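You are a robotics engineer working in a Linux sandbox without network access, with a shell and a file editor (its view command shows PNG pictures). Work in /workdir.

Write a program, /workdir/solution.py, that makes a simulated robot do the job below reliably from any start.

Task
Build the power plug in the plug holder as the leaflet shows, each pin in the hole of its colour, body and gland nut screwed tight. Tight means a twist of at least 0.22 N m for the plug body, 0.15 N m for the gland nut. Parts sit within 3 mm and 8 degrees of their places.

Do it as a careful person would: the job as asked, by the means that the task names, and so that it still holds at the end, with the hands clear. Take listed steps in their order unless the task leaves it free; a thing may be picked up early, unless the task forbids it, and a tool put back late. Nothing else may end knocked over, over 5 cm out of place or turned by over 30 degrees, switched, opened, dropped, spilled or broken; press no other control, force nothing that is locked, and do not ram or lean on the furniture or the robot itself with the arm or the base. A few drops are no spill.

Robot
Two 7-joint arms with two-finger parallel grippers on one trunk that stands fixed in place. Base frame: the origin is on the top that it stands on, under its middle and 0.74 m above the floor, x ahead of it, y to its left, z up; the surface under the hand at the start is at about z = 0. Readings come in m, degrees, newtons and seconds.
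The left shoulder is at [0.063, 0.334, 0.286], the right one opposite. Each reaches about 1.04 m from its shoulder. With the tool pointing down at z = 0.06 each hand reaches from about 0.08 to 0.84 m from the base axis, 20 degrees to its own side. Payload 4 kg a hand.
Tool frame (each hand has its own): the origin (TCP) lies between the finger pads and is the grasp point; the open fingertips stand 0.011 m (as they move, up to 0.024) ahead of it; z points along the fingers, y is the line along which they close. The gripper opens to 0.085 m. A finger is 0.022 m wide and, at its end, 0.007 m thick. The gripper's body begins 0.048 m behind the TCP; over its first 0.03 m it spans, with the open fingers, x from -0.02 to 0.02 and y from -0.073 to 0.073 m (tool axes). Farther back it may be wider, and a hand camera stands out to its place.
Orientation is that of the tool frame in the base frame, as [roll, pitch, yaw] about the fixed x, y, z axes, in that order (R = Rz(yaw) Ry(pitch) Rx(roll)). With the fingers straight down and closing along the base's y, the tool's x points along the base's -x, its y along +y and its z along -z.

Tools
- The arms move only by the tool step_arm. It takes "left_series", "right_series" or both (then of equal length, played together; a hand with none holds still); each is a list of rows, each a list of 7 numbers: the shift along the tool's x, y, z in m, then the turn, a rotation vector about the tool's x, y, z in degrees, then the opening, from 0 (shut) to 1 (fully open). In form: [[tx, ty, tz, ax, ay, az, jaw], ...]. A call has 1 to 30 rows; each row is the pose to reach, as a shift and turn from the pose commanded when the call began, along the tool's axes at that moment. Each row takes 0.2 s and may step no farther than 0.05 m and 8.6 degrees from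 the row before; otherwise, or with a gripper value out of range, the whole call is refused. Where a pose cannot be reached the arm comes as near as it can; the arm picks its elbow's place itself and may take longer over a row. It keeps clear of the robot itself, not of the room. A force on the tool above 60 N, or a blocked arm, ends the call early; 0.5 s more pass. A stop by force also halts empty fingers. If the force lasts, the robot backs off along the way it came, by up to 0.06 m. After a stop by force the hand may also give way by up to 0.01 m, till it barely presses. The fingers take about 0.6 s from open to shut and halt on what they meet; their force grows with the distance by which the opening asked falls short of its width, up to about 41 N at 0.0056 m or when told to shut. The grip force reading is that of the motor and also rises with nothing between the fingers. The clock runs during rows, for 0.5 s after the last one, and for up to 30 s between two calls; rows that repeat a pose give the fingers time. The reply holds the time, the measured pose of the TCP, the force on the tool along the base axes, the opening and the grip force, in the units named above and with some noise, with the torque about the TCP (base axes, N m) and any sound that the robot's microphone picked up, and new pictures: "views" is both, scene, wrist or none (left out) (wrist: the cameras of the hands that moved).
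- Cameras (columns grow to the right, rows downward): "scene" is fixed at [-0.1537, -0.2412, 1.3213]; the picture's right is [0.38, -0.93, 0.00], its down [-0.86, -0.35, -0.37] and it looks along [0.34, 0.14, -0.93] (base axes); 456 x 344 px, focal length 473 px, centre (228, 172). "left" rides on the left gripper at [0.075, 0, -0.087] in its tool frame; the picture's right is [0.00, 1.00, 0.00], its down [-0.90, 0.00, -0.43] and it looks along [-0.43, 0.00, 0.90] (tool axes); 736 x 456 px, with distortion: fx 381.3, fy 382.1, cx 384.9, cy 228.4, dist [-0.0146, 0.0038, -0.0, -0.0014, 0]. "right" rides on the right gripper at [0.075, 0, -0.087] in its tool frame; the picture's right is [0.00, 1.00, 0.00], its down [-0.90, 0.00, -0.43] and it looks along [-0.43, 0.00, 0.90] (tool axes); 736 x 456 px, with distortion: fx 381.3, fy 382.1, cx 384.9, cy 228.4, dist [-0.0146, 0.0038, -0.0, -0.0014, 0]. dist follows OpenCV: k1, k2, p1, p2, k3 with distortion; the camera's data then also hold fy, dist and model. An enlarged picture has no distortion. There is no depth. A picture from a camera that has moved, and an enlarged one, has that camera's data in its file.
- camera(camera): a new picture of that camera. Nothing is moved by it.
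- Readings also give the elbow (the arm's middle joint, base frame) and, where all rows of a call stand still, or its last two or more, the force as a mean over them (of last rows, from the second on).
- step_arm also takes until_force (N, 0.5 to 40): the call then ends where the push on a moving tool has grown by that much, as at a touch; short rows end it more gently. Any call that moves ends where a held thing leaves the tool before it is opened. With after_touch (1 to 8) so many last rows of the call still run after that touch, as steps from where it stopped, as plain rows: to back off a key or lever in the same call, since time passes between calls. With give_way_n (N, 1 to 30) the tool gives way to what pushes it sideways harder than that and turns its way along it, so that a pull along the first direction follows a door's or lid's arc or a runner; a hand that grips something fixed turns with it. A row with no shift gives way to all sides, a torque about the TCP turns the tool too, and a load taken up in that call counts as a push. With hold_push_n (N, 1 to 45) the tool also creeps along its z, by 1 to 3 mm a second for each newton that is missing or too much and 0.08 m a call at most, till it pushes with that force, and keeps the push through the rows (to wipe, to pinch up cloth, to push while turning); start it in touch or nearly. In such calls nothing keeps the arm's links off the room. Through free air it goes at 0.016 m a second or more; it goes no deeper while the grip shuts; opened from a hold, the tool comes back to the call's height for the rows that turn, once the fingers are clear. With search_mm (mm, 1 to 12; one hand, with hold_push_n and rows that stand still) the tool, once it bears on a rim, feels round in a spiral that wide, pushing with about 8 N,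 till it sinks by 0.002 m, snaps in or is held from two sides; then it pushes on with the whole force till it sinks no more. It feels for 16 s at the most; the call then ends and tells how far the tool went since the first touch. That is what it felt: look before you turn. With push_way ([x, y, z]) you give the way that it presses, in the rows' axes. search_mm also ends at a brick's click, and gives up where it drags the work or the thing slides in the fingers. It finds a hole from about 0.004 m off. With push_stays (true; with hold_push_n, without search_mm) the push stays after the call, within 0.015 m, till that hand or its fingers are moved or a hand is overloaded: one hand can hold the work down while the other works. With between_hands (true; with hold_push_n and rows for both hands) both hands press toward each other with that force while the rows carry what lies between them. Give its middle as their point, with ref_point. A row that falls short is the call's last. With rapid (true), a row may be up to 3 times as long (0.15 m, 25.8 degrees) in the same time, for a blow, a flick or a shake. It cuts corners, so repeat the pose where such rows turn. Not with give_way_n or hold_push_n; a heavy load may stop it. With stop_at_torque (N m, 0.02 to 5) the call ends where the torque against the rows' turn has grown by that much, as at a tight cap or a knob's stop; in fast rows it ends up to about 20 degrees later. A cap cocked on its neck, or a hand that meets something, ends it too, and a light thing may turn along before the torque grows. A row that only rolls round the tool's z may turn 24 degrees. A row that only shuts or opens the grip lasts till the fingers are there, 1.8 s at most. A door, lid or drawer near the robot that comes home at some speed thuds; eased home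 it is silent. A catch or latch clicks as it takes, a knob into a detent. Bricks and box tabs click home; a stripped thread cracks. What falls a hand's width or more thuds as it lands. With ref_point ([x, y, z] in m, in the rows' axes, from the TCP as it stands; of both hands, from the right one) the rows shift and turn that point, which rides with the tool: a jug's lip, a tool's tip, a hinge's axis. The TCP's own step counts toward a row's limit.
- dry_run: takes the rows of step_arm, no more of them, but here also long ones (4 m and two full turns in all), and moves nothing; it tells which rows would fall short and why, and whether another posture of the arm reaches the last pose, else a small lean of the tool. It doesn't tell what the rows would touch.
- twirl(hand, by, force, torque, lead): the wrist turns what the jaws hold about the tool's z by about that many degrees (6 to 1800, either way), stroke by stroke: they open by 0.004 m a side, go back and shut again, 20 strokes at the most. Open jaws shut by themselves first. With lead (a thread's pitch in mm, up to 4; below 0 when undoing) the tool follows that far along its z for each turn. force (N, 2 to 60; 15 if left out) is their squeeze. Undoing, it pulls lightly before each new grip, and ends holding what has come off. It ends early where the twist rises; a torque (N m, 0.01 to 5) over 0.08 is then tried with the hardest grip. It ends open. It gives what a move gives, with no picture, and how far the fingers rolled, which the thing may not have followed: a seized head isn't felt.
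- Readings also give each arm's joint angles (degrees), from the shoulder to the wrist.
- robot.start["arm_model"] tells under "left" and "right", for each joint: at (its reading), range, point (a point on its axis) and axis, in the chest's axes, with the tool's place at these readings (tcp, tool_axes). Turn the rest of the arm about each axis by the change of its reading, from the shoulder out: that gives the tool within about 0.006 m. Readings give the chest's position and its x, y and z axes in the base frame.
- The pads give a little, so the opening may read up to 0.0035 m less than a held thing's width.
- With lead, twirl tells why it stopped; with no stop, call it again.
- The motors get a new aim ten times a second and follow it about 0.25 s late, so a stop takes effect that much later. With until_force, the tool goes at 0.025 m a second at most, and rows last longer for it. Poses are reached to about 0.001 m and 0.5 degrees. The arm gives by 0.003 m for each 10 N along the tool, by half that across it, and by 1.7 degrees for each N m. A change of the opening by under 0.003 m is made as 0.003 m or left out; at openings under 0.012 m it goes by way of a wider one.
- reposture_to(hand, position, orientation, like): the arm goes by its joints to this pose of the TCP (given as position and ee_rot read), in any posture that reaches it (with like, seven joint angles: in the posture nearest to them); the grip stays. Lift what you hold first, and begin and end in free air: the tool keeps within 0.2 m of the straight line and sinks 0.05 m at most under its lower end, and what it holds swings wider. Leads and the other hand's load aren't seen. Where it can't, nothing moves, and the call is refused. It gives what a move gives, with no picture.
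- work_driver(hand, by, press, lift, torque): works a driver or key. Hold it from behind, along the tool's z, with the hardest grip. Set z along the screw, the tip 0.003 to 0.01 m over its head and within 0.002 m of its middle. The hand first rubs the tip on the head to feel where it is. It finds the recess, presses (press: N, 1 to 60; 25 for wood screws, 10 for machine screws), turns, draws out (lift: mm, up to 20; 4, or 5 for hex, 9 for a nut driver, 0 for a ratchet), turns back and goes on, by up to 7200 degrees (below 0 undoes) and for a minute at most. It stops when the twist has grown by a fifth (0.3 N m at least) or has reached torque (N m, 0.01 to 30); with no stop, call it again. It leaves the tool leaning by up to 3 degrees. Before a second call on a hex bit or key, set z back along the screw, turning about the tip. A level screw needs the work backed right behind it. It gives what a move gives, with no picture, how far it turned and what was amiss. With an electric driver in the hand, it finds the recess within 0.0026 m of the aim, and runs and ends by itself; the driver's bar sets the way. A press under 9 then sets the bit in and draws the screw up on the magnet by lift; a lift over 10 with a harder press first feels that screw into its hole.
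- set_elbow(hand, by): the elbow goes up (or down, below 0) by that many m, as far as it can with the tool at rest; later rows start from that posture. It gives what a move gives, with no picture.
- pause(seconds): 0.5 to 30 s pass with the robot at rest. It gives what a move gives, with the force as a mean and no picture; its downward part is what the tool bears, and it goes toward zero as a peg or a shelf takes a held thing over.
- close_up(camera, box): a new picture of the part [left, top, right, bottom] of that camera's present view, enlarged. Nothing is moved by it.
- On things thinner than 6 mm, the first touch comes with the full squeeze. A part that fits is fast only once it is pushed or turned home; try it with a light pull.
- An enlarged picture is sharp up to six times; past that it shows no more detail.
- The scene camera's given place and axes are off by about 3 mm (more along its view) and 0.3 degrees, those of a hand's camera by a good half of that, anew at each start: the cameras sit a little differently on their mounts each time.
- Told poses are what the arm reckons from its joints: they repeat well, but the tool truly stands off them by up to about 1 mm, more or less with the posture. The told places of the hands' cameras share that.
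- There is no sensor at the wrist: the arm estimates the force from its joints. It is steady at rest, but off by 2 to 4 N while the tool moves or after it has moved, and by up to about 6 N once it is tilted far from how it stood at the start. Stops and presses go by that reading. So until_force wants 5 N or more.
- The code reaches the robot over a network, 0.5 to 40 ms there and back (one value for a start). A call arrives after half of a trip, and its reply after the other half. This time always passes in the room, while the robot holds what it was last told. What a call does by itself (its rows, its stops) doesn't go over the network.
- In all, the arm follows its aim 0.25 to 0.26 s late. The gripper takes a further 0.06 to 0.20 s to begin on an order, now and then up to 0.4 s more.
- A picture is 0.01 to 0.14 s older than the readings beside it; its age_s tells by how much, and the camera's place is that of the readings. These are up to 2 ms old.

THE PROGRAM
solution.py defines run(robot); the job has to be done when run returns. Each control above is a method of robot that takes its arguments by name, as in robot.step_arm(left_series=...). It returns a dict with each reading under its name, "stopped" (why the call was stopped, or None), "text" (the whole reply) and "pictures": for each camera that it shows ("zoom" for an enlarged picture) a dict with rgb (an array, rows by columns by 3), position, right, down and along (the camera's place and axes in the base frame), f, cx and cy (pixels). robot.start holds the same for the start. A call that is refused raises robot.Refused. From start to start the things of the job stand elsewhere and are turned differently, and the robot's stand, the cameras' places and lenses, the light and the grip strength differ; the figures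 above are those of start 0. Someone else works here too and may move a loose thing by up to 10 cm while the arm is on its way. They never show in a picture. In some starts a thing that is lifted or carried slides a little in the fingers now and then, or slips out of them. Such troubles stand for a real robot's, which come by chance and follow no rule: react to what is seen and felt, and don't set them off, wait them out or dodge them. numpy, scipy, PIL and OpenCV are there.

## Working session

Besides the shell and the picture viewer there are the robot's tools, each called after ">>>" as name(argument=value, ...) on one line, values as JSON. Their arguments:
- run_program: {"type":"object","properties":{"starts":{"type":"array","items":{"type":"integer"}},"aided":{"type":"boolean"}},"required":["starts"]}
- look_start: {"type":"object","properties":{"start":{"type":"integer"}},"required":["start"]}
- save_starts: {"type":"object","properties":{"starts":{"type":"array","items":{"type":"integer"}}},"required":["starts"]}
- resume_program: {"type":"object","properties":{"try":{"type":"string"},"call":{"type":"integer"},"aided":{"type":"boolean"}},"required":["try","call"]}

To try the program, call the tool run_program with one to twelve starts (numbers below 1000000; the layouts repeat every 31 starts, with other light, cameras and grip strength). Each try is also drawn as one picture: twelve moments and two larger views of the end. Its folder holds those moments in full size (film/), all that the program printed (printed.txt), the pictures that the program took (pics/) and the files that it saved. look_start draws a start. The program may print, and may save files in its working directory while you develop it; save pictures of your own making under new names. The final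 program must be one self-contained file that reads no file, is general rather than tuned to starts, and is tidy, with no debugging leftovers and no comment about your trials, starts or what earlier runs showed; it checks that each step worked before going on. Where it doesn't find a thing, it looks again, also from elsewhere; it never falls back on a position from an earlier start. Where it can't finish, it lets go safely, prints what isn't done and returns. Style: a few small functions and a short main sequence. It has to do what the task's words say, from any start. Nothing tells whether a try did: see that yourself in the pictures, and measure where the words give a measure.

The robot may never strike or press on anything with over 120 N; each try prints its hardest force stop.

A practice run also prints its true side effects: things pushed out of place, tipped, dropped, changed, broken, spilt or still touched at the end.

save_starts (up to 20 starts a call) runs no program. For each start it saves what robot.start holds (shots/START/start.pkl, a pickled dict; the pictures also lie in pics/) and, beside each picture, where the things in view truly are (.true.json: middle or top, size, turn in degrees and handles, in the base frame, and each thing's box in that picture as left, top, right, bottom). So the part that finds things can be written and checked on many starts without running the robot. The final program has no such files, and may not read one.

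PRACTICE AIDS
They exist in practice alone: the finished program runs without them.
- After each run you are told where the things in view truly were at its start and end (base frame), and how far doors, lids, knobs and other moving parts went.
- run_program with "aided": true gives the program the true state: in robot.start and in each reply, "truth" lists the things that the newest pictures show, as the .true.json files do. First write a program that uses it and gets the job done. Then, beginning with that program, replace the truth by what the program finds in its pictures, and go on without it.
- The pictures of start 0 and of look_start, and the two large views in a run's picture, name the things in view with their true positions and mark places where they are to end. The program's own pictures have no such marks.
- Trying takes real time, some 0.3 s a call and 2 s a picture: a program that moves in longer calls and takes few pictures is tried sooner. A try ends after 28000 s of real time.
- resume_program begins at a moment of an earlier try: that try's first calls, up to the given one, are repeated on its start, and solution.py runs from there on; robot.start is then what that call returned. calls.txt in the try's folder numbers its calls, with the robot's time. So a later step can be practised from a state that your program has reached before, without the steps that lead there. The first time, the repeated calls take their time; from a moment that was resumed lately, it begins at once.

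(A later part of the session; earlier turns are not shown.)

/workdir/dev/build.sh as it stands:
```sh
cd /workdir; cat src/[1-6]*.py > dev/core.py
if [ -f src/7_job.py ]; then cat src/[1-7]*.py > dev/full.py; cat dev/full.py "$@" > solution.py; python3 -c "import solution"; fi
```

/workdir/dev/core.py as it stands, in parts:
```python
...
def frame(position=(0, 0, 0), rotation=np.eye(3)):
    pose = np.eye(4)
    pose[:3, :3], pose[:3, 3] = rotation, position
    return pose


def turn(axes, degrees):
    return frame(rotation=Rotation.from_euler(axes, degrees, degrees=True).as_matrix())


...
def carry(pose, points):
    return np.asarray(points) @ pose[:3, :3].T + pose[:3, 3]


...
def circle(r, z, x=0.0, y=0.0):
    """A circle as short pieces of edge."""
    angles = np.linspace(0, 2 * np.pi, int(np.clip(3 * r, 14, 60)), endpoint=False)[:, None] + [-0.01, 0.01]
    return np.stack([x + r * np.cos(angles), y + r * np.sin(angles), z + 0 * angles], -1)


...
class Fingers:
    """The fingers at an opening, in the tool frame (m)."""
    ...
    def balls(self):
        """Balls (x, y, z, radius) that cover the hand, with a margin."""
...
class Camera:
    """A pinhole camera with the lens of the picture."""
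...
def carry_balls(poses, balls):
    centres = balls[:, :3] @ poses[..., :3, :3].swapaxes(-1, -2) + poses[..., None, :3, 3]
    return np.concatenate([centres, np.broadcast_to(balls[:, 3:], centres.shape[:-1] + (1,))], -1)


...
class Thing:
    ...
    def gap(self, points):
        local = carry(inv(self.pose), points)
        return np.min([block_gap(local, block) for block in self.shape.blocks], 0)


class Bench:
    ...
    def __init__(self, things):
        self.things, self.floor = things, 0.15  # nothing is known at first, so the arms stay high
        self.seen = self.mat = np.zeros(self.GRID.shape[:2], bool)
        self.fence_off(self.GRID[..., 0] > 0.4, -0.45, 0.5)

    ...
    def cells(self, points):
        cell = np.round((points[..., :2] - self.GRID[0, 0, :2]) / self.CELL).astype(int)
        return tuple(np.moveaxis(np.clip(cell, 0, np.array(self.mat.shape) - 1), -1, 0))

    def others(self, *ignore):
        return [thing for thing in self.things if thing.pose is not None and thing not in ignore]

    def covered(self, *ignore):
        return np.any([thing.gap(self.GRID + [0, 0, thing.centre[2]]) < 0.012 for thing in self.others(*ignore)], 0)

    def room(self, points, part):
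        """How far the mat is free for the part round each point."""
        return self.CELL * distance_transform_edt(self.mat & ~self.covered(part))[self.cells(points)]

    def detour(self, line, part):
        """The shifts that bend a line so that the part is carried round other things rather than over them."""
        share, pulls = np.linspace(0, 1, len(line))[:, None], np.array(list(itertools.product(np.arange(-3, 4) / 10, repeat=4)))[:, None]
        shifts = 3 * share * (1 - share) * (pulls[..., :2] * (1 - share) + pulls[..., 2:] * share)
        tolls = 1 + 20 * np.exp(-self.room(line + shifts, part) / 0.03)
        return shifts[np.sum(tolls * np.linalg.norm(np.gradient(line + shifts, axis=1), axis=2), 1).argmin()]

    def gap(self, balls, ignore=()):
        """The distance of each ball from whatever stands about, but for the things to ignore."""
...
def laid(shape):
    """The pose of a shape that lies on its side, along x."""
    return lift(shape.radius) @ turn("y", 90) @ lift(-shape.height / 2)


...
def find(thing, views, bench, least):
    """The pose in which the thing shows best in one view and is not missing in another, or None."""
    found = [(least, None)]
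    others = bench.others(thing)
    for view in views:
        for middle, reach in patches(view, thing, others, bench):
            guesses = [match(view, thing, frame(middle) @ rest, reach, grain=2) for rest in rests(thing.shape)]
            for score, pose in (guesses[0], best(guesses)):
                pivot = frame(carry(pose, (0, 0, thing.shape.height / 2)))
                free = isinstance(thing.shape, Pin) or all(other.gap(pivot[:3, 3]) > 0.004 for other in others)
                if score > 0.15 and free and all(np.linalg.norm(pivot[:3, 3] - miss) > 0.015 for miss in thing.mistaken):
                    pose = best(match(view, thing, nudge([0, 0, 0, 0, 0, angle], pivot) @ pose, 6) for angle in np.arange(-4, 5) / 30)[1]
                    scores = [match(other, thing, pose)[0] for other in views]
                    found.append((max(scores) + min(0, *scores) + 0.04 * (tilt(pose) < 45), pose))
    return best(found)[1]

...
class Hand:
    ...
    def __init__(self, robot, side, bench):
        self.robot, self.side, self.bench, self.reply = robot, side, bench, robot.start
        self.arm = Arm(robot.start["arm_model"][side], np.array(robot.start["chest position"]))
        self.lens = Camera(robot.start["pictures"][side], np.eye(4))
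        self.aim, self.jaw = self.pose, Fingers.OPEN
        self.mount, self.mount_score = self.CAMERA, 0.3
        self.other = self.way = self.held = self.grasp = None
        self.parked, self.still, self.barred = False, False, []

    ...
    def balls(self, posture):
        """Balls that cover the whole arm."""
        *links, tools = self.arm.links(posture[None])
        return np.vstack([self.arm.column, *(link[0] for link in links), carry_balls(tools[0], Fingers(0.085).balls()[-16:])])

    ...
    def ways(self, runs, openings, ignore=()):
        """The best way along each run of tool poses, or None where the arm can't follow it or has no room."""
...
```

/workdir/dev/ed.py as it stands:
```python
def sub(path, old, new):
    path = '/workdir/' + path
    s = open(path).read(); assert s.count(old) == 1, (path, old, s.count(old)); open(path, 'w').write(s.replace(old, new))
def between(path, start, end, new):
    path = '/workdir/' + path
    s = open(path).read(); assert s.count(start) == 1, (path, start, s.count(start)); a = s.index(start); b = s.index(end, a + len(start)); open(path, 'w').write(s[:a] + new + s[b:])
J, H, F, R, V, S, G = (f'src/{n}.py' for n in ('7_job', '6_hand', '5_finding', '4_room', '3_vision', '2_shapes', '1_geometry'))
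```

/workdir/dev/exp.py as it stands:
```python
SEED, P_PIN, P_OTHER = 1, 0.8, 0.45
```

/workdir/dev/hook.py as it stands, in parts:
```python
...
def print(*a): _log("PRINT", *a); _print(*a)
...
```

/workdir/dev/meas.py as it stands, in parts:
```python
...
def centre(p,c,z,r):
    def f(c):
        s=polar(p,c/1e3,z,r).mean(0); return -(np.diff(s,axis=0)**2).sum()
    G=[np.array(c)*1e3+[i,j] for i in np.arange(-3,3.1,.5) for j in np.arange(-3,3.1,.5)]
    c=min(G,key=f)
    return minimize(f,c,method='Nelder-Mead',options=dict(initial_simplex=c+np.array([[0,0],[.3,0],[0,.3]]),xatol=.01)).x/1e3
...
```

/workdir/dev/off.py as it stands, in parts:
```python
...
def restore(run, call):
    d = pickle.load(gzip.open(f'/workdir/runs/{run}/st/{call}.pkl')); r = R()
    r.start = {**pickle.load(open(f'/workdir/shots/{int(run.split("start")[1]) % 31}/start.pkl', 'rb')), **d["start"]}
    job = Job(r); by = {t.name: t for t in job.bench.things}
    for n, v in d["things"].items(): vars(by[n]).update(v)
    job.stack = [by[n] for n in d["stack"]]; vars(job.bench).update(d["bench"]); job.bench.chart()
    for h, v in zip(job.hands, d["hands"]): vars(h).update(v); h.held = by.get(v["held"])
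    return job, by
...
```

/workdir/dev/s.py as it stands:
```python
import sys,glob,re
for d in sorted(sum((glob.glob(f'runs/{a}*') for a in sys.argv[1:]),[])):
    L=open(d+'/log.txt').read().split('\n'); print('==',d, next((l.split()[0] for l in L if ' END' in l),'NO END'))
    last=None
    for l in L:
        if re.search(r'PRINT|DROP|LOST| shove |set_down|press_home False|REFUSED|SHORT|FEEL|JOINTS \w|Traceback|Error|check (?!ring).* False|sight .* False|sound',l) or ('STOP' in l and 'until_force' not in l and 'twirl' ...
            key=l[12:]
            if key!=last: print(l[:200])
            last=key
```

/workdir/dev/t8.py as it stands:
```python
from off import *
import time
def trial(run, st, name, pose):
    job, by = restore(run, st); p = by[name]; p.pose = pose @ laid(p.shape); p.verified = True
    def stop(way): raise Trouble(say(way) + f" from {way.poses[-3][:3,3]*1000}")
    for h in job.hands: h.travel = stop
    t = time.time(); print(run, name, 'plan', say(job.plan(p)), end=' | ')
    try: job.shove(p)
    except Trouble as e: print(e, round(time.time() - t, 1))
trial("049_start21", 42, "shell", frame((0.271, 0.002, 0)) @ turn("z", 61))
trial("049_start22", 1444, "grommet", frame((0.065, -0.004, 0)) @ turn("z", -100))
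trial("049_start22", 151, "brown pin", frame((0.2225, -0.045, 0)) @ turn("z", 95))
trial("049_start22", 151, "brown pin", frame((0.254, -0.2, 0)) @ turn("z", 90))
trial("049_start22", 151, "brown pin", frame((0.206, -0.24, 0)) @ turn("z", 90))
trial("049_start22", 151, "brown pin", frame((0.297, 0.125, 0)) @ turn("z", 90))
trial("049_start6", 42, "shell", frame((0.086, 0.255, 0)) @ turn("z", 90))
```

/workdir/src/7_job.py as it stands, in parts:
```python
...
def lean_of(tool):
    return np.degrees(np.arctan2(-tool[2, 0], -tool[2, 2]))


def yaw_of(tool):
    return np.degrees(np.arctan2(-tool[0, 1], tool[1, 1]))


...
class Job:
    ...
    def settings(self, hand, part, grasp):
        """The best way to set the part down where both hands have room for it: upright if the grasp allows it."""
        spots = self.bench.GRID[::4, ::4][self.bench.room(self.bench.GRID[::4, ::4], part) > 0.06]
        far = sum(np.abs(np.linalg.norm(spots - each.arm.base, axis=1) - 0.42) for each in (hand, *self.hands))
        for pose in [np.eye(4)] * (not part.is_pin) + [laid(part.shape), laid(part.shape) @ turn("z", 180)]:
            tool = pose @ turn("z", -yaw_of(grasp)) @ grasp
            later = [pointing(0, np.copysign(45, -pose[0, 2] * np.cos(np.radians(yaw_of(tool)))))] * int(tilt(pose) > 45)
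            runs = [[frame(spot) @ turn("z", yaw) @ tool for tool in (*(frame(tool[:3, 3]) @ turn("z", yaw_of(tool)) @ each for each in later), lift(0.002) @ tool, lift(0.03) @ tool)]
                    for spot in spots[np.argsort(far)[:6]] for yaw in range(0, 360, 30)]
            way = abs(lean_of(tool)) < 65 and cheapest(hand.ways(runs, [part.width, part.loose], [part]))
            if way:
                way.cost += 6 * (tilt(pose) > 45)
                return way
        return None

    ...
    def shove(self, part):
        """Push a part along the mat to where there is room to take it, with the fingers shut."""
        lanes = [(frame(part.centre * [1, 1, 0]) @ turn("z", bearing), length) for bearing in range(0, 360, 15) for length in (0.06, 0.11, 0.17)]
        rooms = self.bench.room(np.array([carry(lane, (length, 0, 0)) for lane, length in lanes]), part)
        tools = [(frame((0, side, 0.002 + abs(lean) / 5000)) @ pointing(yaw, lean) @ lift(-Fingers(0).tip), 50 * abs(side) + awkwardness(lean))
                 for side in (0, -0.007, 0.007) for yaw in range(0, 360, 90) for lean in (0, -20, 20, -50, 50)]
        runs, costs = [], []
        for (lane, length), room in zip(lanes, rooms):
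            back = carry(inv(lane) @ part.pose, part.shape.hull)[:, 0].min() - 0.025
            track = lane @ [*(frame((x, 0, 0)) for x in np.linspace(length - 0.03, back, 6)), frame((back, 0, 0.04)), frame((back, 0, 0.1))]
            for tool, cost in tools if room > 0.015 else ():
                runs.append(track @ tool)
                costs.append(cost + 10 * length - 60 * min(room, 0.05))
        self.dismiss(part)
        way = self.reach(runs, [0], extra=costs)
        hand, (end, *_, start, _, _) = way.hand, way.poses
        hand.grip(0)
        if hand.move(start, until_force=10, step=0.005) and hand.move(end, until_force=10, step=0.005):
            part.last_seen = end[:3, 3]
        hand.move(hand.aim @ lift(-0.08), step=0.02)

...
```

```bash
cd /workdir/dev; python3 - <<'EOF'
from ed import *
sub(J, '''        rooms = self.bench.room(np.array([carry(lane, (length, 0, 0)) for lane, length in lanes]), part)
''', '''        goals = np.array([carry(lane, (length, 0, 0)) for lane, length in lanes])
''')
sub(J, '''        for (lane, length), room in zip(lanes, rooms):
''', '''        for (lane, length), room, inland in zip(lanes, self.bench.room(goals, [part]), self.bench.room(goals, self.bench.things)):
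''')
sub(J, "if room > 0.015 else", "if inland > 0.03 else")
sub(J, "- 60 * min(room", "- 100 * min(room")
sub(J, "[::4, ::4], part) > 0.06", "[::4, ::4], [part]) > 0.06")
sub(R, '''    def covered(self, *ignore):
        return np.any([thing.gap(self.GRID + [0, 0, thing.centre[2]]) < 0.012 for thing in self.others(*ignore)], 0)

    def room(self, points, part):
        """How far the mat is free for the part round each point."""
        return self.CELL * distance_transform_edt(self.mat & ~self.covered(part))[self.cells(points)]
''', '''    def covered(self, ignore=()):
        return np.any([thing.gap(self.GRID + [0, 0, thing.centre[2]]) < 0.012 for thing in self.others(ignore)], 0)

    def room(self, points, ignore):
        """How far the mat is free round each point, but for the things to ignore."""
        return self.CELL * distance_transform_edt(self.mat & ~self.covered(ignore))[self.cells(points)]
''')
sub(R, "def others(self, *ignore)", "def others(self, ignore)")
sub(R, "self.others(*ignore)", "self.others(ignore)")
sub(R, "self.room(line + shifts, part)", "self.room(line + shifts, [part])")
sub(F, "bench.others(thing)", "bench.others([thing])")
EOF
cd ..; sh dev/build.sh dev/hook.py; cd dev; python3 t8.py; cat > t9.py <<'EOF'
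from off import *
ims=[]
for run, st, name, a, b in (("049_start22", 151, "brown pin", (0.23,-0.134), (0.24, 0.04)), ("049_start24", 208, "brown pin", (0.18, 0.016), (0.19, 0.19)), ("049_start22", 101, "green pin", (0.23,-0.248), (0.32, 0.125)), ("049_start6", 42, "shell", (0.295, 0.23), (0.14, 0.32))):
    job, by = restore(run, st); B = job.bench
    im = np.clip(B.room(B.GRID, [by[name]]) * 2000, 0, 255).astype(np.uint8); im = cv2.cvtColor(cv2.resize(im, None, fx=5, fy=5, interpolation=0), cv2.COLOR_GRAY2BGR)
    im[cv2.resize(B.mat.astype(np.uint8), None, fx=5, fy=5, interpolation=0) == 0] = (80, 0, 0)
    line = np.linspace(a, b, 41)
    for p in line + B.detour(line, by[name]): cv2.circle(im, tuple(np.int32((p - B.GRID[0, 0, :2]) * 500 + 2)[::-1]), 2, (0, 0, 255), -1)
    ims.append(im[180:620, 270:920][::-1, ::-1])
cv2.imwrite('a.png', np.vstack([np.hstack(ims[:2]), np.hstack(ims[2:])]))
EOF
python3 t9.py
```

```text
049_start21 shell plan left lean -45 yaw 61 cost 1.09 at [277.56  13.83  42.75] | left lean -20 yaw -0 cost -2.92 at [279.17  32.    28.46] from [279.17 -65.26  28.46] 8.6
049_start22 grommet plan None | right lean -50 yaw -0 cost -1.52 at [90.31 26.   27.36] from [ 90.31 -43.65  27.36] 4.9
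049_start22 brown pin plan right lean -15 yaw 95 cost 1.30 at [225.11 -74.88  27.22] | left lean -20 yaw -60 cost -0.92 at [ 108.84 -128.14   28.46] from [271.23 -34.39  28.46] 6.1
049_start22 brown pin plan None | right lean -20 yaw -0 cost -0.75 at [ 269.17 -340.     28.46] from [ 269.17 -133.5    28.46] 4.8
049_start22 brown pin plan None | neither hand has room there 4.3
049_start22 brown pin plan None | left lean -20 yaw -0 cost -1.92 at [305.17 205.    28.46] from [305.17  58.5   28.46] 5.0
049_start6 shell plan None | neither hand has room there 4.7
```

View /workdir/dev/a.png

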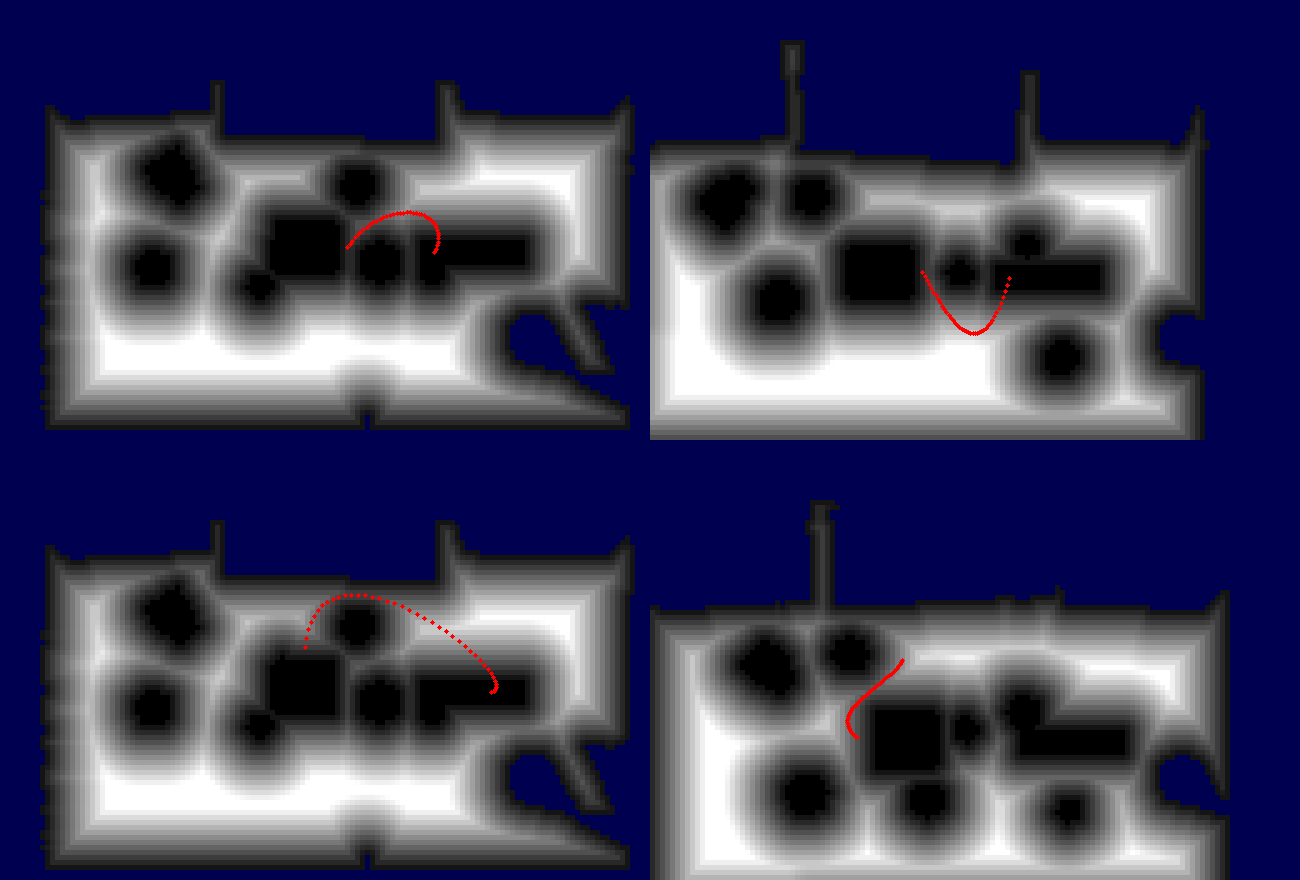

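```bash
cd /workdir/dev; python3 - <<'EOF'
from ed import *
sub(R, '''        return np.any([thing.gap(self.GRID + [0, 0, thing.centre[2]]) < 0.012 for thing in self.others(ignore)], 0)
''', '''        """The cells on which things stand, or the robot itself."""
        gaps = [thing.gap(self.GRID + [0, 0, thing.centre[2]]) for thing in self.others(ignore)]
        return np.min(gaps + [np.linalg.norm(self.GRID - foot, axis=-1) - 0.06 for foot in self.feet], 0) < 0.012
''')
sub(R, '''        self.things, self.floor = things, 0.15  # nothing is known at first, so the arms stay high
''', '''        self.things, self.feet = things, [np.zeros(3)]
        self.floor = 0.15  # nothing is known at first, so the arms stay high
''')
sub(H, '''        self.lens = Camera(''', '''        bench.feet.append(self.arm.base)
        self.lens = Camera(''')
EOF
cd ..; sh dev/build.sh dev/hook.py; cd dev; cat > t10.py <<'EOF'
from off import *
job, by = restore("049_start22", 151); p = by["brown pin"]; p.pose = frame((0.206, -0.24, 0)) @ turn("z", 90) @ laid(p.shape)
def reach(runs, op, extra):
    runs = np.array(runs); g = job.bench.gap(carry_balls(runs, Fingers(0).balls()), [p]).min((1, 2)); print(len(runs), (g > 0).sum())
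    for h in job.hands:
        W = h.ways(runs, op, [p]); print(h.side, sum(w is not None for w in W))
    for r in runs[g > 0][::5]: print(r[0][:3, 3] * 1000, r[5][:3, 3] * 1000, lean_of(r[0]).round(), yaw_of(r[0]).round())
    raise SystemExit
job.reach = reach; job.shove(p)
EOF
python3 t10.py | head -30
```

```text
3720 44
left 0
right 0
[ 189.32 -204.47   27.36] [ 164.52 -297.     27.36] -50.0 165.0
[ 187.69 -210.     27.36] [ 187.69 -306.5    27.36] 50.0 -0.0
[ 197.83 -160.     28.46] [ 197.83 -306.5    28.46] -20.0 180.0
[ 180.69 -160.     27.36] [ 180.69 -306.5    27.36] -50.0 180.0
[ 197.83 -270.     28.46] [ 197.83 -173.5    28.46] -20.0 180.0
[ 180.69 -270.     27.36] [ 180.69 -173.5    27.36] -50.0 180.0
[ 190.83 -320.     28.46] [ 190.83 -173.5    28.46] 20.0 -0.0
[ 187.69 -380.     27.36] [ 187.69 -173.5    27.36] 50.0 -0.0
[ 190.83 -380.     28.46] [ 190.83 -173.5    28.46] -20.0 180.0
```

```bash
cd /workdir/dev; python3 - <<'EOF'
from ed import *
sub(J, "for lean in (0, -20, 20, -50, 50)]", "for lean in (0, -12, 12, -45, 45)]")
EOF
cd ..; sh dev/build.sh dev/hook.py; cd dev; python3 t8.py; cd ..; echo "SEED, P_PIN, P_OTHER = 2, 0.8, 0.45" > dev/exp.py; sh dev/build.sh dev/hook.py dev/drop.py dev/exp.py
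```

```text
049_start21 shell plan left lean -45 yaw 61 cost 1.09 at [277.56  13.83  42.75] | left lean -12 yaw -0 cost -3.13 at [275.97  32.    27.78] from [275.97 -65.26  27.78] 9.3
049_start22 grommet plan None | right lean -45 yaw -0 cost -1.00 at [ 88.9 -84.   27.9] from [88.9  35.29 27.9 ] 3.3
049_start22 brown pin plan right lean -15 yaw 95 cost 1.30 at [225.11 -74.88  27.22] | neither hand has room there 6.3
049_start22 brown pin plan None | left lean -12 yaw -0 cost -1.28 at [ 265.97 -340.     27.78] from [ 265.97 -133.5    27.78] 4.9
049_start22 brown pin plan None | neither hand has room there 4.2
049_start22 brown pin plan None | left lean -12 yaw -0 cost -1.88 at [308.97 205.    27.78] from [308.97  58.5   27.78] 4.8
049_start6 shell plan None | neither hand has room there 3.0
```

>>> run_program(starts=[6,22,23,25,26,27], aided=true)

```text
start 6: the program ran to its end; ended at 450 s after 204 calls; force stops 0; side effects: pp pin brown is still touched; picture: runs/050_start6/film.png
truly, at the start (base frame, m): plug shell middle [0.295, 0.23, 0.032], turned -79.0 degrees; contact carrier middle [0.013, 0.179, 0.015], turned -38.0 degrees; pin retainer middle [0.309, 0.335, 0.006], turned 76.0 degrees; sealing ring middle [0.026, 0.422, 0.004], turned 175.0 degrees; clamping cage middle [0.154, 0.102, 0.012], turned 144.0 degrees; cable grommet middle [-0.007, -0.104, 0.013], turned 51.0 degrees; plug body middle [0.279, 0.493, 0.03], turned -133.0 degrees; gland nut middle [0.191, -0.013, 0.017], turned -152.0 degrees; leaflet middle [0.507, 0.154, 0.133], turned -86.0 degrees; parts carton middle [0.505, -0.24, 0.075], turned -92.0 degrees; parts carton middle [0.505, 0.56, 0.075], turned -87.0 degrees
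truly, at the end (base frame, m): plug shell middle [0.139, 0.225, 0.042], turned -90.0 degrees; contact carrier middle [0.139, 0.225, 0.069], turned -90.0 degrees; green contact pin middle [0.13, -0.149, 0.049], turned -91.0 degrees; brown contact pin middle [0.049, 0.096, 0.028], turned -115.0 degrees; black contact pin middle [0.13, -0.186, 0.048], turned -90.0 degrees; grey contact pin middle [0.13, -0.072, 0.048], turned -90.0 degrees; blue contact pin middle [0.13, -0.11, 0.048], turned -90.0 degrees; pin retainer middle [0.309, 0.335, 0.006], turned 76.0 degrees; sealing ring middle [0.026, 0.422, 0.004], turned 175.0 degrees; clamping cage middle [0.154, 0.102, 0.012], turned 144.0 degrees; cable grommet middle [-0.007, -0.104, 0.013], turned 51.0 degrees; plug body middle [0.279, 0.493, 0.03], turned -133.0 degrees; gland nut middle [0.191, -0.013, 0.017], turned -152.0 degrees

start 22: the program ran to its end; ended at 638 s after 348 calls; force stops 0; side effects: pp pin grey is still touched; picture: runs/050_start22/film.png
truly, at the start (base frame, m): plug shell middle [0.371, 0.238, 0.032], turned 114.0 degrees; contact carrier middle [0.181, 0.306, 0.015], turned 173.0 degrees; green contact pin middle [0.23, -0.248, 0.049], turned -90.0 degrees; brown contact pin middle [0.23, -0.134, 0.048], turned -90.0 degrees; black contact pin middle [0.23, -0.286, 0.048], turned -90.0 degrees; grey contact pin middle [0.23, -0.172, 0.048], turned -90.0 degrees; blue contact pin middle [0.23, -0.21, 0.048], turned -90.0 degrees; pin retainer middle [0.196, 0.426, 0.006], turned 84.0 degrees; sealing ring middle [0.211, -0.024, 0.004], turned -76.0 degrees; clamping cage middle [0.163, 0.213, 0.012], turned -139.0 degrees; cable grommet middle [0.19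, -0.127, 0.013], turned 20.0 degrees; plug body middle [0.378, 0.387, 0.03], turned -143.0 degrees; gland nut middle [0.362, 0.019, 0.017], turned 73.0 degrees; leaflet middle [0.556, 0.073, 0.133], turned -92.0 degrees; parts carton middle [0.605, -0.34, 0.075], turned -92.0 degrees; parts carton middle [0.605, 0.46, 0.075], turned -87.0 degrees
truly, at the end (base frame, m): plug shell middle [0.238, 0.125, 0.042], turned -90.0 degrees; contact carrier middle [0.238, 0.126, 0.069], turned -91.0 degrees; green contact pin middle [0.224, 0.126, 0.062], turned -90.0 degrees; brown contact pin middle [0.234, 0.111, 0.063], turned 134.0 degrees; black contact pin middle [-0.058, -0.139, 0.005], turned -91.0 degrees; grey contact pin middle [0.155, -0.197, 0.038], turned -76.0 degrees; blue contact pin middle [0.23, -0.21, 0.048], turned -90.0 degrees; pin retainer middle [0.196, 0.426, 0.006], turned 84.0 degrees; sealing ring middle [0.211, -0.024, 0.004], turned -76.0 degrees; clamping cage middle [0.163, 0.213, 0.012], turned -139.0 degrees; cable grommet middle [0.194, -0.119, 0.013], turned 32.0 degrees; plug body middle [0.378, 0.387, 0.03], turned -143.0 degrees; gland nut middle [0.382, -0.012, 0.017], turned 71.0 degrees

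start 23: the program ran to its end; ended at 1246 s after 678 calls; force stops 0; side effects: none; picture: runs/050_start23/film.png
truly, at the start (base frame, m): plug shell middle [0.163, 0.042, 0.032], turned 123.0 degrees; contact carrier middle [0.412, 0.211, 0.015], turned 33.0 degrees; pin retainer middle [0.452, 0.433, 0.006], turned -115.0 degrees; sealing ring middle [0.374, 0.103, 0.004], turned -133.0 degrees; clamping cage middle [0.08, -0.092, 0.012], turned 31.0 degrees; cable grommet middle [0.408, -0.09, 0.013], turned 34.0 degrees; plug body middle [0.329, 0.323, 0.03], turned 101.0 degrees; gland nut middle [0.118, -0.155, 0.017], turned -112.0 degrees; leaflet middle [0.607, 0.004, 0.133], turned -89.0 degrees; parts carton middle [0.655, -0.39, 0.075], turned -92.0 degrees
truly, at the end (base frame, m): plug shell middle [0.288, 0.075, 0.042], turned -91.0 degrees; contact carrier middle [0.289, 0.074, 0.069], turned -92.0 degrees; green contact pin middle [0.274, 0.075, 0.062], turned -95.0 degrees; brown contact pin middle [0.284, 0.06, 0.063], turned 31.0 degrees; black contact pin middle [0.302, 0.065, 0.063], turned -168.0 degrees; grey contact pin middle [0.302, 0.082, 0.063], turned -45.0 degrees; blue contact pin middle [0.286, 0.088, 0.063], turned -31.0 degrees; pin retainer middle [0.29, 0.074, 0.092], turned -165.0 degrees; sealing ring middle [0.289, 0.075, 0.061], turned -102.0 degrees; clamping cage middle [0.29, 0.075, 0.141], turned 69.0 degrees; cable grommet middle [0.289, 0.075, 0.149], turned 15.0 degrees; plug body middle [0.29, 0.075, 0.104], turned 138.0 degrees; gland nut middle [0.29, 0.075, 0.15], turned 94.0 degrees

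start 25: the program ran to its end; ended at 1495 s after 713 calls; force stops 0; side effects: none; picture: runs/050_start25/film.png
truly, at the start (base frame, m): plug shell middle [0.141, 0.053, 0.032], turned -92.0 degrees; contact carrier middle [0.129, 0.19, 0.015], turned -9.0 degrees; pin retainer middle [0.265, 0.422, 0.006], turned -109.0 degrees; sealing ring middle [0.26, 0.33, 0.004], turned 98.0 degrees; clamping cage middle [0.454, -0.206, 0.012], turned -56.0 degrees; cable grommet middle [0.398, 0.069, 0.013], turned -162.0 degrees; plug body middle [0.437, 0.408, 0.03], turned 87.0 degrees; gland nut middle [0.415, -0.006, 0.017], turned 91.0 degrees; leaflet middle [0.57, 0.07, 0.133], turned -87.0 degrees; parts carton middle [0.605, -0.34, 0.075], turned -92.0 degrees
truly, at the end (base frame, m): plug shell middle [0.239, 0.126, 0.042], turned -91.0 degrees; contact carrier middle [0.239, 0.126, 0.069], turned -92.0 degrees; pin retainer middle [0.241, 0.125, 0.092], turned 124.0 degrees; sealing ring middle [0.24, 0.125, 0.061], turned 109.0 degrees; clamping cage middle [0.454, -0.206, 0.012], turned -56.0 degrees; cable grommet middle [0.398, 0.069, 0.013], turned -162.0 degrees; plug body middle [0.473, 0.314, 0.029], turned 120.0 degrees; gland nut middle [0.415, -0.006, 0.017], turned 91.0 degrees

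start 26: the program ran to its end; ended at 3486 s after 1691 calls; force stops 0; side effects: none; picture: runs/050_start26/film.png
truly, at the start (base frame, m): plug shell middle [0.252, 0.115, 0.032], turned 82.0 degrees; contact carrier middle [0.355, 0.554, 0.015], turned -25.0 degrees; pin retainer middle [0.231, 0.437, 0.006], turned 131.0 degrees; sealing ring middle [0.229, 0.345, 0.004], turned 148.0 degrees; clamping cage middle [0.145, -0.187, 0.012], turned -157.0 degrees; cable grommet middle [0.361, -0.141, 0.013], turned -81.0 degrees; plug body middle [0.405, 0.288, 0.03], turned 146.0 degrees; gland nut middle [0.3, 0.028, 0.017], turned 21.0 degrees; parts carton middle [0.605, -0.24, 0.075], turned -92.0 degrees; leaflet middle [0.59, 0.144, 0.133], turned -93.0 degrees
truly, at the end (base frame, m): plug shell middle [0.238, 0.225, 0.042], turned -91.0 degrees; green contact pin middle [0.224, 0.226, 0.062], turned 28.0 degrees; sealing ring middle [0.239, 0.225, 0.061], turned 66.0 degrees; clamping cage middle [0.24, 0.225, 0.141], turned -120.0 degrees; cable grommet middle [0.24, 0.225, 0.149], turned -53.0 degrees; plug body middle [0.24, 0.225, 0.104], turned -103.0 degrees; gland nut middle [0.24, 0.225, 0.15], turned 108.0 degrees

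start 27: the program ran to its end; ended at 1116 s after 599 calls; force stops 0; side effects: none; picture: runs/050_start27/film.png
truly, at the start (base frame, m): plug shell middle [0.063, 0.546, 0.032], turned 140.0 degrees; contact carrier middle [0.33, 0.359, 0.015], turned 103.0 degrees; sealing ring middle [0.165, 0.391, 0.004], turned -55.0 degrees; clamping cage middle [0.375, 0.222, 0.012], turned 108.0 degrees; cable grommet middle [0.302, 0.146, 0.013], turned -77.0 degrees; plug body middle [0.282, 0.26, 0.03], turned 57.0 degrees; gland nut middle [0.23, 0.155, 0.017], turned 104.0 degrees; leaflet middle [0.524, 0.187, 0.133], turned -85.0 degrees; parts carton middle [0.555, 0.61, 0.075], turned -87.0 degrees; parts carton middle [0.555, -0.19, 0.075], turned -92.0 degrees
truly, at the end (base frame, m): plug shell middle [0.188, 0.275, 0.042], turned -91.0 degrees; contact carrier middle [0.189, 0.276, 0.069], turned -92.0 degrees; green contact pin middle [0.174, 0.276, 0.062], turned -27.0 degrees; brown contact pin middle [0.184, 0.261, 0.063], turned -122.0 degrees; black contact pin middle [0.201, 0.266, 0.063], turned 99.0 degrees; grey contact pin middle [0.202, 0.284, 0.063], turned 15.0 degrees; blue contact pin middle [0.103, -0.042, 0.005], turned -104.0 degrees; pin retainer middle [0.043, 0.449, 0.006], turned -110.0 degrees; sealing ring middle [0.165, 0.391, 0.004], turned -55.0 degrees; clamping cage middle [0.375, 0.222, 0.012], turned 108.0 degrees; cable grommet middle [0.302, 0.146, 0.013], turned -77.0 degrees; plug body middle [0.282, 0.26, 0.03], turned 57.0 degrees; gland nut middle [0.23, 0.155, 0.017], turned 104.0 degrees
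```

```bash
cd /workdir; python3 dev/s.py 050 | grep -v "slipped out\|sight .* pin False" | cut -c1-170 | awk '/^==/{delete c} {k=substr($0,14,50); c[k]++; if (c[k]<=2) print}' | head -150
```

```text
== runs/050_start22 638.1
 137.7 #66  DROP shell [296. 102. 112.]
 175.0 #86     step_arm STOP stopped in row 3 (right hand): the held thing left the tool [ 0.7 -1.1  0.3] z 0.0947 []
 231.3 #115 set_down  [0.3s]
 374.2 #211 DROP brown pin [ 318. -128.  120.]
 411.9 #233 set_down  [0.3s]
 462.3 #267 DROP black pin [ 191. -171.  132.]
 512.1 #295 PRINT Trying again: no clear route for the left arm.
 542.0 #301 PRINT Trying again: no clear route for the right arm.
 558.5 #302 PRINT Trying again: no clear route for the left arm.
 564.4 #303 PRINT Trying again: no clear route for the right arm.
 564.4 #303 LOST black pin true [ -58. -139.    5.] yaw 179 tilt 87
 592.6 #317 DROP grey pin [ 166. -182.  120.]
 617.7 #334    step_arm STOP stopped in row 2 (left hand): the held thing left the tool [-0.8  0.2 -1. ] z 0.0576 []
 638.1 #348 set_down TROUBLE there is no room to set the grey pin down 
 638.1 #348 PRINT Trying again: there is no room to set the grey pin down.
 638.1 #348 set_down TROUBLE there is no room to set the grey pin down 
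 638.1 #348 PRINT Trying again: there is no room to set the grey pin down.
 638.1 #348 LOST grey pin true [ 155. -197.   38.] yaw -166 tilt 87
 638.1 #348 PRINT Not done: black pin, grey pin, blue pin, retainer, ring, body, cage, grommet, nut, because there is no room to set the grey pin down.
 638.1 #348 PRINT The left hand stays where it is: there is no room to set the grey pin down.
== runs/050_start23 1245.6
 103.3 #52  DROP shell [212. 108. 104.]
 140.6 #72     travel right JOINTS shell 0.0s [ 67.  44. -11.  91.  -9.  70. -29.] off [-63. -61.  -8.  94.]
 140.6 #72  set_down TROUBLE no clear route for the right arm 
 140.6 #72  PRINT Trying again: no clear route for the right arm.
 157.4 #77  set_down  [0.3s]
 203.6 #95     travel right JOINTS shell 13.4s [ 65.  58.  -3.  74. -22.  86. 152.] off [-2. -4.  3. -2.]
 209.8 #98  set_down  [3.8s]
 301.9 #164 DROP green pin [ 207. -154.  120.]
 370.2 #195    step_arm STOP stopped in row 2 (right hand): it sank and bears again, or is held from two sides [-0.3 -0.9  4.1] z 0.1087 []
 370.2 #195    FEEL [ -2.5   0.  -61.8] ["right joints allow a turn about the tool's z of: [340.0, -180.0]", 'the right tool went since the first touch: [-0.0034, -0.0011
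 407.3 #221 DROP brown pin [175. -31. 120.]
 444.3 #242 set_down  [0.4s]
 497.0 #277 DROP black pin [ 280. -336.  156.]
 546.0 #314 DROP grey pin [ 273. -221.  152.]
 583.7 #338 set_down  [0.4s]
 611.2 #354    travel left JOINTS grey pin 10.7s [-22.  42.  -7.  98. -33.  88. 151.] off [-1. -1.  0. -0.]
 638.2 #375 DROP blue pin [ 336. -173.  120.]
 767.9 #456 DROP ring [375. -16.  64.]
 822.1 #499 sight body False o108 [0.06] [ 0.  -5.9  3.3  7.9  0.9  0. ] [329.7 322.9  29.8] yaw 100.7 tilt 90 true [371. 412.  30.] yaw 77 tilt 90 [0.1s]
 858.3 #517 set_down  [0.6s]
== runs/050_start25 1495.3
 213.0 #112 DROP green pin [ 155. -223.  120.]
 225.1 #119 PRINT Trying again: no clear route for the left arm.
 245.2 #124 PRINT Trying again: no clear route for the right arm.
 261.3 #125 PRINT Trying again: no clear route for the left arm.
 301.4 #142 set_down  [0.4s]
 328.6 #158    travel left JOINTS green pin 13.3s [-45.  47. -30. 103. -17.  81. 144.] off [-1. -1.  0. -1.]
 354.7 #179 DROP brown pin [218. -67. 120.]
 431.7 #211    FEEL [ -1.4   2.3 -59. ] ["right joints allow a turn about the tool's z of: [150.0, -310.0]", 'the right tool went since the first touch: [-0.0021, 0.0035,
 468.2 #234 DROP black pin [ 189. -159.  128.]
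 538.1 #266    FEEL [ 0.2 -0.2 -2.8] ["right joints allow a turn about the tool's z of: [140.0, -290.0]", 'the right tool went since the first touch: [0.0002, -0.0004, -0
 539.0 #267 PRINT Trying again: the black pin didn't go in.
 565.8 #274    FEEL [ 0.2 -0.8 -4.9] ["right joints allow a turn about the tool's z of: [140.0, -300.0]", 'the right tool went since the first touch: [-0.0002, -0.0011, -
 566.7 #275 PRINT Trying again: the black pin didn't go in.
 592.4 #282    FEEL [ 0.9 -1.1 -3.4] ["right joints allow a turn about the tool's z of: [140.0, -300.0]", 'the right tool went since the first touch: [0.0005, -0.0007, -0
 603.5 #287 set_down  [0.3s]
 648.5 #308    step_arm STOP stopped in row 2 (right hand): it sank and bears again, or is held from two sides [0.7 3.  3.4] z 0.1068 []
 648.5 #308    FEEL [  1.4  -2.  -63.9] ["right joints allow a turn about the tool's z of: [150.0, -280.0]", 'the right tool went since the first touch: [0.001, -0.002, -
 681.3 #331 DROP grey pin [171. -92. 120.]
 755.0 #364    step_arm STOP stopped in row 2 (right hand): it sank and bears again, or is held from two sides [0.6 3.  1.2] z 0.1236 []
 755.0 #364    FEEL [  2.2  -0.5 -41.9] ["right joints allow a turn about the tool's z of: [150.0, -310.0]", 'the right tool went since the first touch: [0.0022, -0.0001,
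 851.8 #424    travel right JOINTS retainer 11.0s [  81.   46.    6.   70.    5.   75. -142.] off [ 1.  2. -1.  1.]
 896.2 #464 press_home False  ring [239. 123.  71.] yaw 18 tilt 16 [0.9s]
 943.3 #493 STATE shove body
 980.2 #506 shove body to [437. 408.  30.] left lean 0 yaw -0 cost -2.03 at [437.17 438.26  25.9 ] [4.5s]
 993.2 #514 STATE shove body
1010.8 #518 shove body to [433. 409.  30.] left lean 0 yaw -0 cost -2.92 at [432.79 439.    25.9 ] [4.7s]
1042.3 #530 shove body to [433. 409.  30.] left lean 0 yaw -0 cost -2.91 at [432.77 439.12  25.9 ] [4.6s]
1102.7 #558 DROP body [434. 401. 120.]
1136.0 #572 shove body to [435. 399.  31.] left lean 0 yaw -0 cost -2.91 at [434.64 429.45  25.9 ] [4.8s]
1173.3 #585 shove body to [434. 414.  31.] left lean 0 yaw -0 cost -2.93 at [433.78 443.58  25.9 ] [4.8s]
1210.6 #597 shove body to [441. 401.  26.] left lean 0 yaw 15 cost -2.94 at [440.73 401.25  25.9 ] [4.8s]
1261.0 #619 SHORT [-0.4 -0.1 12.5  0.1  0.1  0.2] time: 1261.0 left_position: [0.1548, 0.3121, 0.8769] left_ee_rot: [-172.8, -82.1, -9.6] left_ft_force: [0.1, -1.5, 0.5] 
1261.0 #619 shove body to [446. 379.  28.] right lean -45 yaw -180 cost -1.25 at [446.32 378.75  27.9 ] [2.5s]
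1362.8 #662 shove body to [465. 352.  28.] left lean 12 yaw -0 cost 0.50 at [464.57 351.6   27.78] [2.0s]
1469.6 #708 PRINT Trying again: neither hand has room there.
1469.6 #708 LOST body true [473. 314.  29.] yaw 30 tilt 109
1469.6 #708 PRINT Not done: body, cage, grommet, nut, because neither hand has room there.
== runs/050_start26 3486.0
 121.0 #60  DROP shell [165. 177.  94.]
 136.1 #70  STATE shove shell
 159.2 #76  shove shell to [86. 65. 28.] right lean 12 yaw -105 cost -2.46 at [86.43 64.82 27.78] [3.0s]
 229.1 #107 set_down  [0.3s]
 254.1 #120    step_arm STOP stopped in row 8 (left hand): the held thing left the tool [1.1 1.2 2.5] z 0.1613 []
 318.3 #152    step_arm STOP stopped in row 1 (right hand): the held thing left the tool [-1.8 -0.5  0. ] z 0.0729 []
 406.9 #204 DROP carrier [328. 333.  88.]
 466.1 #237    travel right JOINTS carrier 7.2s [ 87.  39.   3.  87.  16.  50. -80.] off [ 0.  0.  0. -0.]
 489.7 #258 DROP green pin [155. -76. 120.]
 526.4 #279 set_down  [0.3s]
 587.1 #312    FEEL [-2.1 -1.  -2.1] ["right joints allow a turn about the tool's z of: [120.0, -300.0]", 'the right tool went since the first touch: [-0.0024, -0.0008, -
 587.8 #313 PRINT Trying again: the green pin didn't go in.
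 659.2 #364 DROP black pin [ 192. -161.  144.]
 680.7 #376 PRINT Trying again: no clear route for the right arm.
 729.0 #395 set_down  [0.4s]
 822.9 #460 DROP blue pin [132.   1. 120.]
 892.1 #504 DROP retainer [192. 312.  89.]
 940.1 #527 sight retainer False o104 [0.23, 0.18, 0.22, 0.19] [ 1.2 -0.8  0.4  0.  -0.2  2.1] [188.  334.8   6. ] yaw 0.0 tilt 0 true [194. 335.  12.] yaw 74 tilt 15 [0.
1079.1 #591 sight retainer False o116 [0.07, 0.06, 0.07, 0.06] [-0.  -0.1 -0.   0.  -0.   0. ] [530.9 439.7   6. ] yaw 0.0 tilt 0 true [194. 335.  12.] yaw 74 tilt 15 [0.
1228.0 #658 STATE shove retainer
1228.0 #658 shove TROUBLE neither hand has room there 
1228.0 #658 PRINT Trying again: neither hand has room there.
1372.5 #720 sight retainer False o139 [0.05, 0.08, 0.08, 0.06] [ 0.   0.1 -0.  -0.   0.  -0.1] [531.6 439.7   6. ] yaw -7.6 tilt 0 true [194. 335.  12.] yaw 74 tilt 15 [0
1522.5 #787 STATE shove retainer
1552.2 #796 REFUSED left from [-43.6, 14.0, -19.5, 112.3, 18.3, 59.9, 105.6] [0.3254, 0.5357, 0.21] to [-83.0, 23.0, -44.0, 136.0, -12.0, 64.0, 150.0] [0.176, 0.309, 0.18
1552.2 #796 shove TROUBLE reposture_to was refused: it found no way there; nothing moved 
1552.2 #796 PRINT Trying again: reposture_to was refused: it found no way there; nothing moved.
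1742.2 #880 sight retainer False o164 [0.07, 0.07, 0.07, 0.08] [ 0.1 -0.  -0.   0.   0.  -0. ] [531.9 443.1   6. ] yaw 1.9 tilt 0 true [194. 335.  12.] yaw 74 tilt 15 [0.
1921.5 #958 REFUSED left from [-24.1, 10.6, 5.0, 113.2, 14.2, 62.3, 25.0] [0.2999, 0.5392, 0.2247] to [-46.0, 16.0, 3.0, 138.0, -20.0, 69.0, -11.0] [0.175, 0.31, 0.188] o
1921.5 #958 shove TROUBLE reposture_to was refused: it found no way there; nothing moved 
1921.5 #958 PRINT Trying again: reposture_to was refused: it found no way there; nothing moved.
2060.0 #1021 sight retainer False o188 [0.07, 0.08, 0.07, 0.07] [ 0.   0.1  0.  -0.   0.  -0.2] [532.  443.6   6. ] yaw -7.6 tilt 0 true [194. 335.  12.] yaw 74 tilt 15 [
2212.6 #1090 STATE shove retainer
2212.6 #1090 shove TROUBLE neither hand has room there 
2212.6 #1090 PRINT Trying again: neither hand has room there.
2333.2 #1143 sight retainer False o211 [0.13, 0.14, 0.12, 0.14] [ 0.  -0.1 -0.1  0.  -0.  -1.2] [531.7 440.2   6. ] yaw 1.9 tilt 0 true [194. 335.  12.] yaw 74 tilt 15 [0
2500.3 #1219 STATE shove retainer
2530.3 #1228 REFUSED left from [-34.7, 13.5, -13.9, 110.7, 19.4, 62.2, 109.1] [0.3371, 0.5295, 0.2216] to [-65.0, 22.0, -33.0, 133.0, -10.0, 68.0, 157.0] [0.167, 0.315, 0
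2530.3 #1228 shove TROUBLE reposture_to was refused: it found no way there; nothing moved 
2530.3 #1228 PRINT Trying again: reposture_to was refused: it found no way there; nothing moved.
2666.9 #1290 sight retainer False o235 [0.07, 0.07, 0.07, 0.07] [ 0.2  0.7 -0.  -0.   0.  -0.1] [532.4 443.9   6. ] yaw 1.9 tilt 0 true [194. 335.  12.] yaw 74 tilt 15 [0
2840.2 #1364 shove retainer to [183. 369.  26.] right lean 0 yaw -180 cost 1.64 at [183.02 368.87  25.9 ] [4.0s]
2840.2 #1364 PRINT Trying again: the retainer can't be found.
2840.2 #1364 REFUSED right from [81.4, 69.7, 8.7, 23.1, -8.2, 87.3, -78.0] [0.1831, 0.3688, 0.1064] to [80.0, 72.0, 9.0, 7.0, -9.0, 101.0, -79.0] [0.183, 0.369, 0.167] ot
2840.2 #1364 PRINT No look at [0.18, 0.37]: reposture_to was refused: it found no way there; nothing moved.
2913.2 #1409 sight ring False o259 [0.24] [ 9.6 17.8  0.9 -0.  -0.1  0. ] [226.9 343.3   4. ] yaw -3.8 tilt 0 true [239. 364.   4.] yaw 26 tilt 0 [0.1s]
2933.3 #1425 DROP ring [189. 224. 143.]
2966.7 #1446    travel right JOINTS ring 9.8s [  76.   48.   -2.   62.    2.   70. -123.] off [ 0.  0. -0.  0.]
3025.3 #1489 DROP body [404. 105.  96.]
3247.8 #1580    step_arm STOP stopped in row 2 (left hand): it sank and bears again, or is held from two sides [ 1.4 -0.9  0. ] z 0.1716 []
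3247.8 #1580    FEEL [ -1.8  -2.1 -13.4] ["left joints allow a turn about the tool's z of: [260.0, -90.0]", 'the left tool went since the first touch: [-0.0017, -0.0015, 
3298.5 #1620    step_arm STOP stopped in row 10 (left hand): the held thing left the tool [ 2.5 -1.5 -0.1] z 0.1024 []
== runs/050_start27 1115.6
 100.5 #47  DROP shell [163. 583.  80.]
 195.7 #103 DROP carrier [275. 360.  72.]
 292.0 #151    step_arm STOP stopped in row 7 (left hand): the held thing left the tool [ 0.2  4.3 -1.7] z 0.1104 []
 408.2 #215 DROP green pin [157. -24. 208.]
 423.6 #225 STATE shove green pin
 441.1 #230 shove green pin to [119. -42.  28.] right lean 12 yaw -180 cost -1.45 at [118.83 -41.83  27.78] [3.6s]
 493.2 #258 set_down  [0.4s]
 561.8 #301 DROP brown pin [157.  88. 120.]
 589.7 #319    step_arm STOP stopped in row 8 (right hand): the held thing left the tool [ 1.4 -1.9  1.4] z 0.0555 []
 655.7 #359 DROP black pin [110.  -7. 120.]
 671.6 #369 STATE shove black pin
 688.8 #374 shove black pin to [116. -21.  28.] right lean 12 yaw -165 cost -1.26 at [116.46 -20.69  27.78] [3.4s]
 748.3 #401 set_down  [0.4s]
 783.4 #420    step_arm STOP stopped in row 12 (right hand): the held thing left the tool [ 3.6  1.  -0.2] z 0.1176 []
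 850.1 #460 DROP grey pin [120.  85. 104.]
1032.7 #552    step_arm STOP stopped in row 18 (right hand): the held thing left the tool [ 2.6  3.4 -1. ] z 0.1221 []
```

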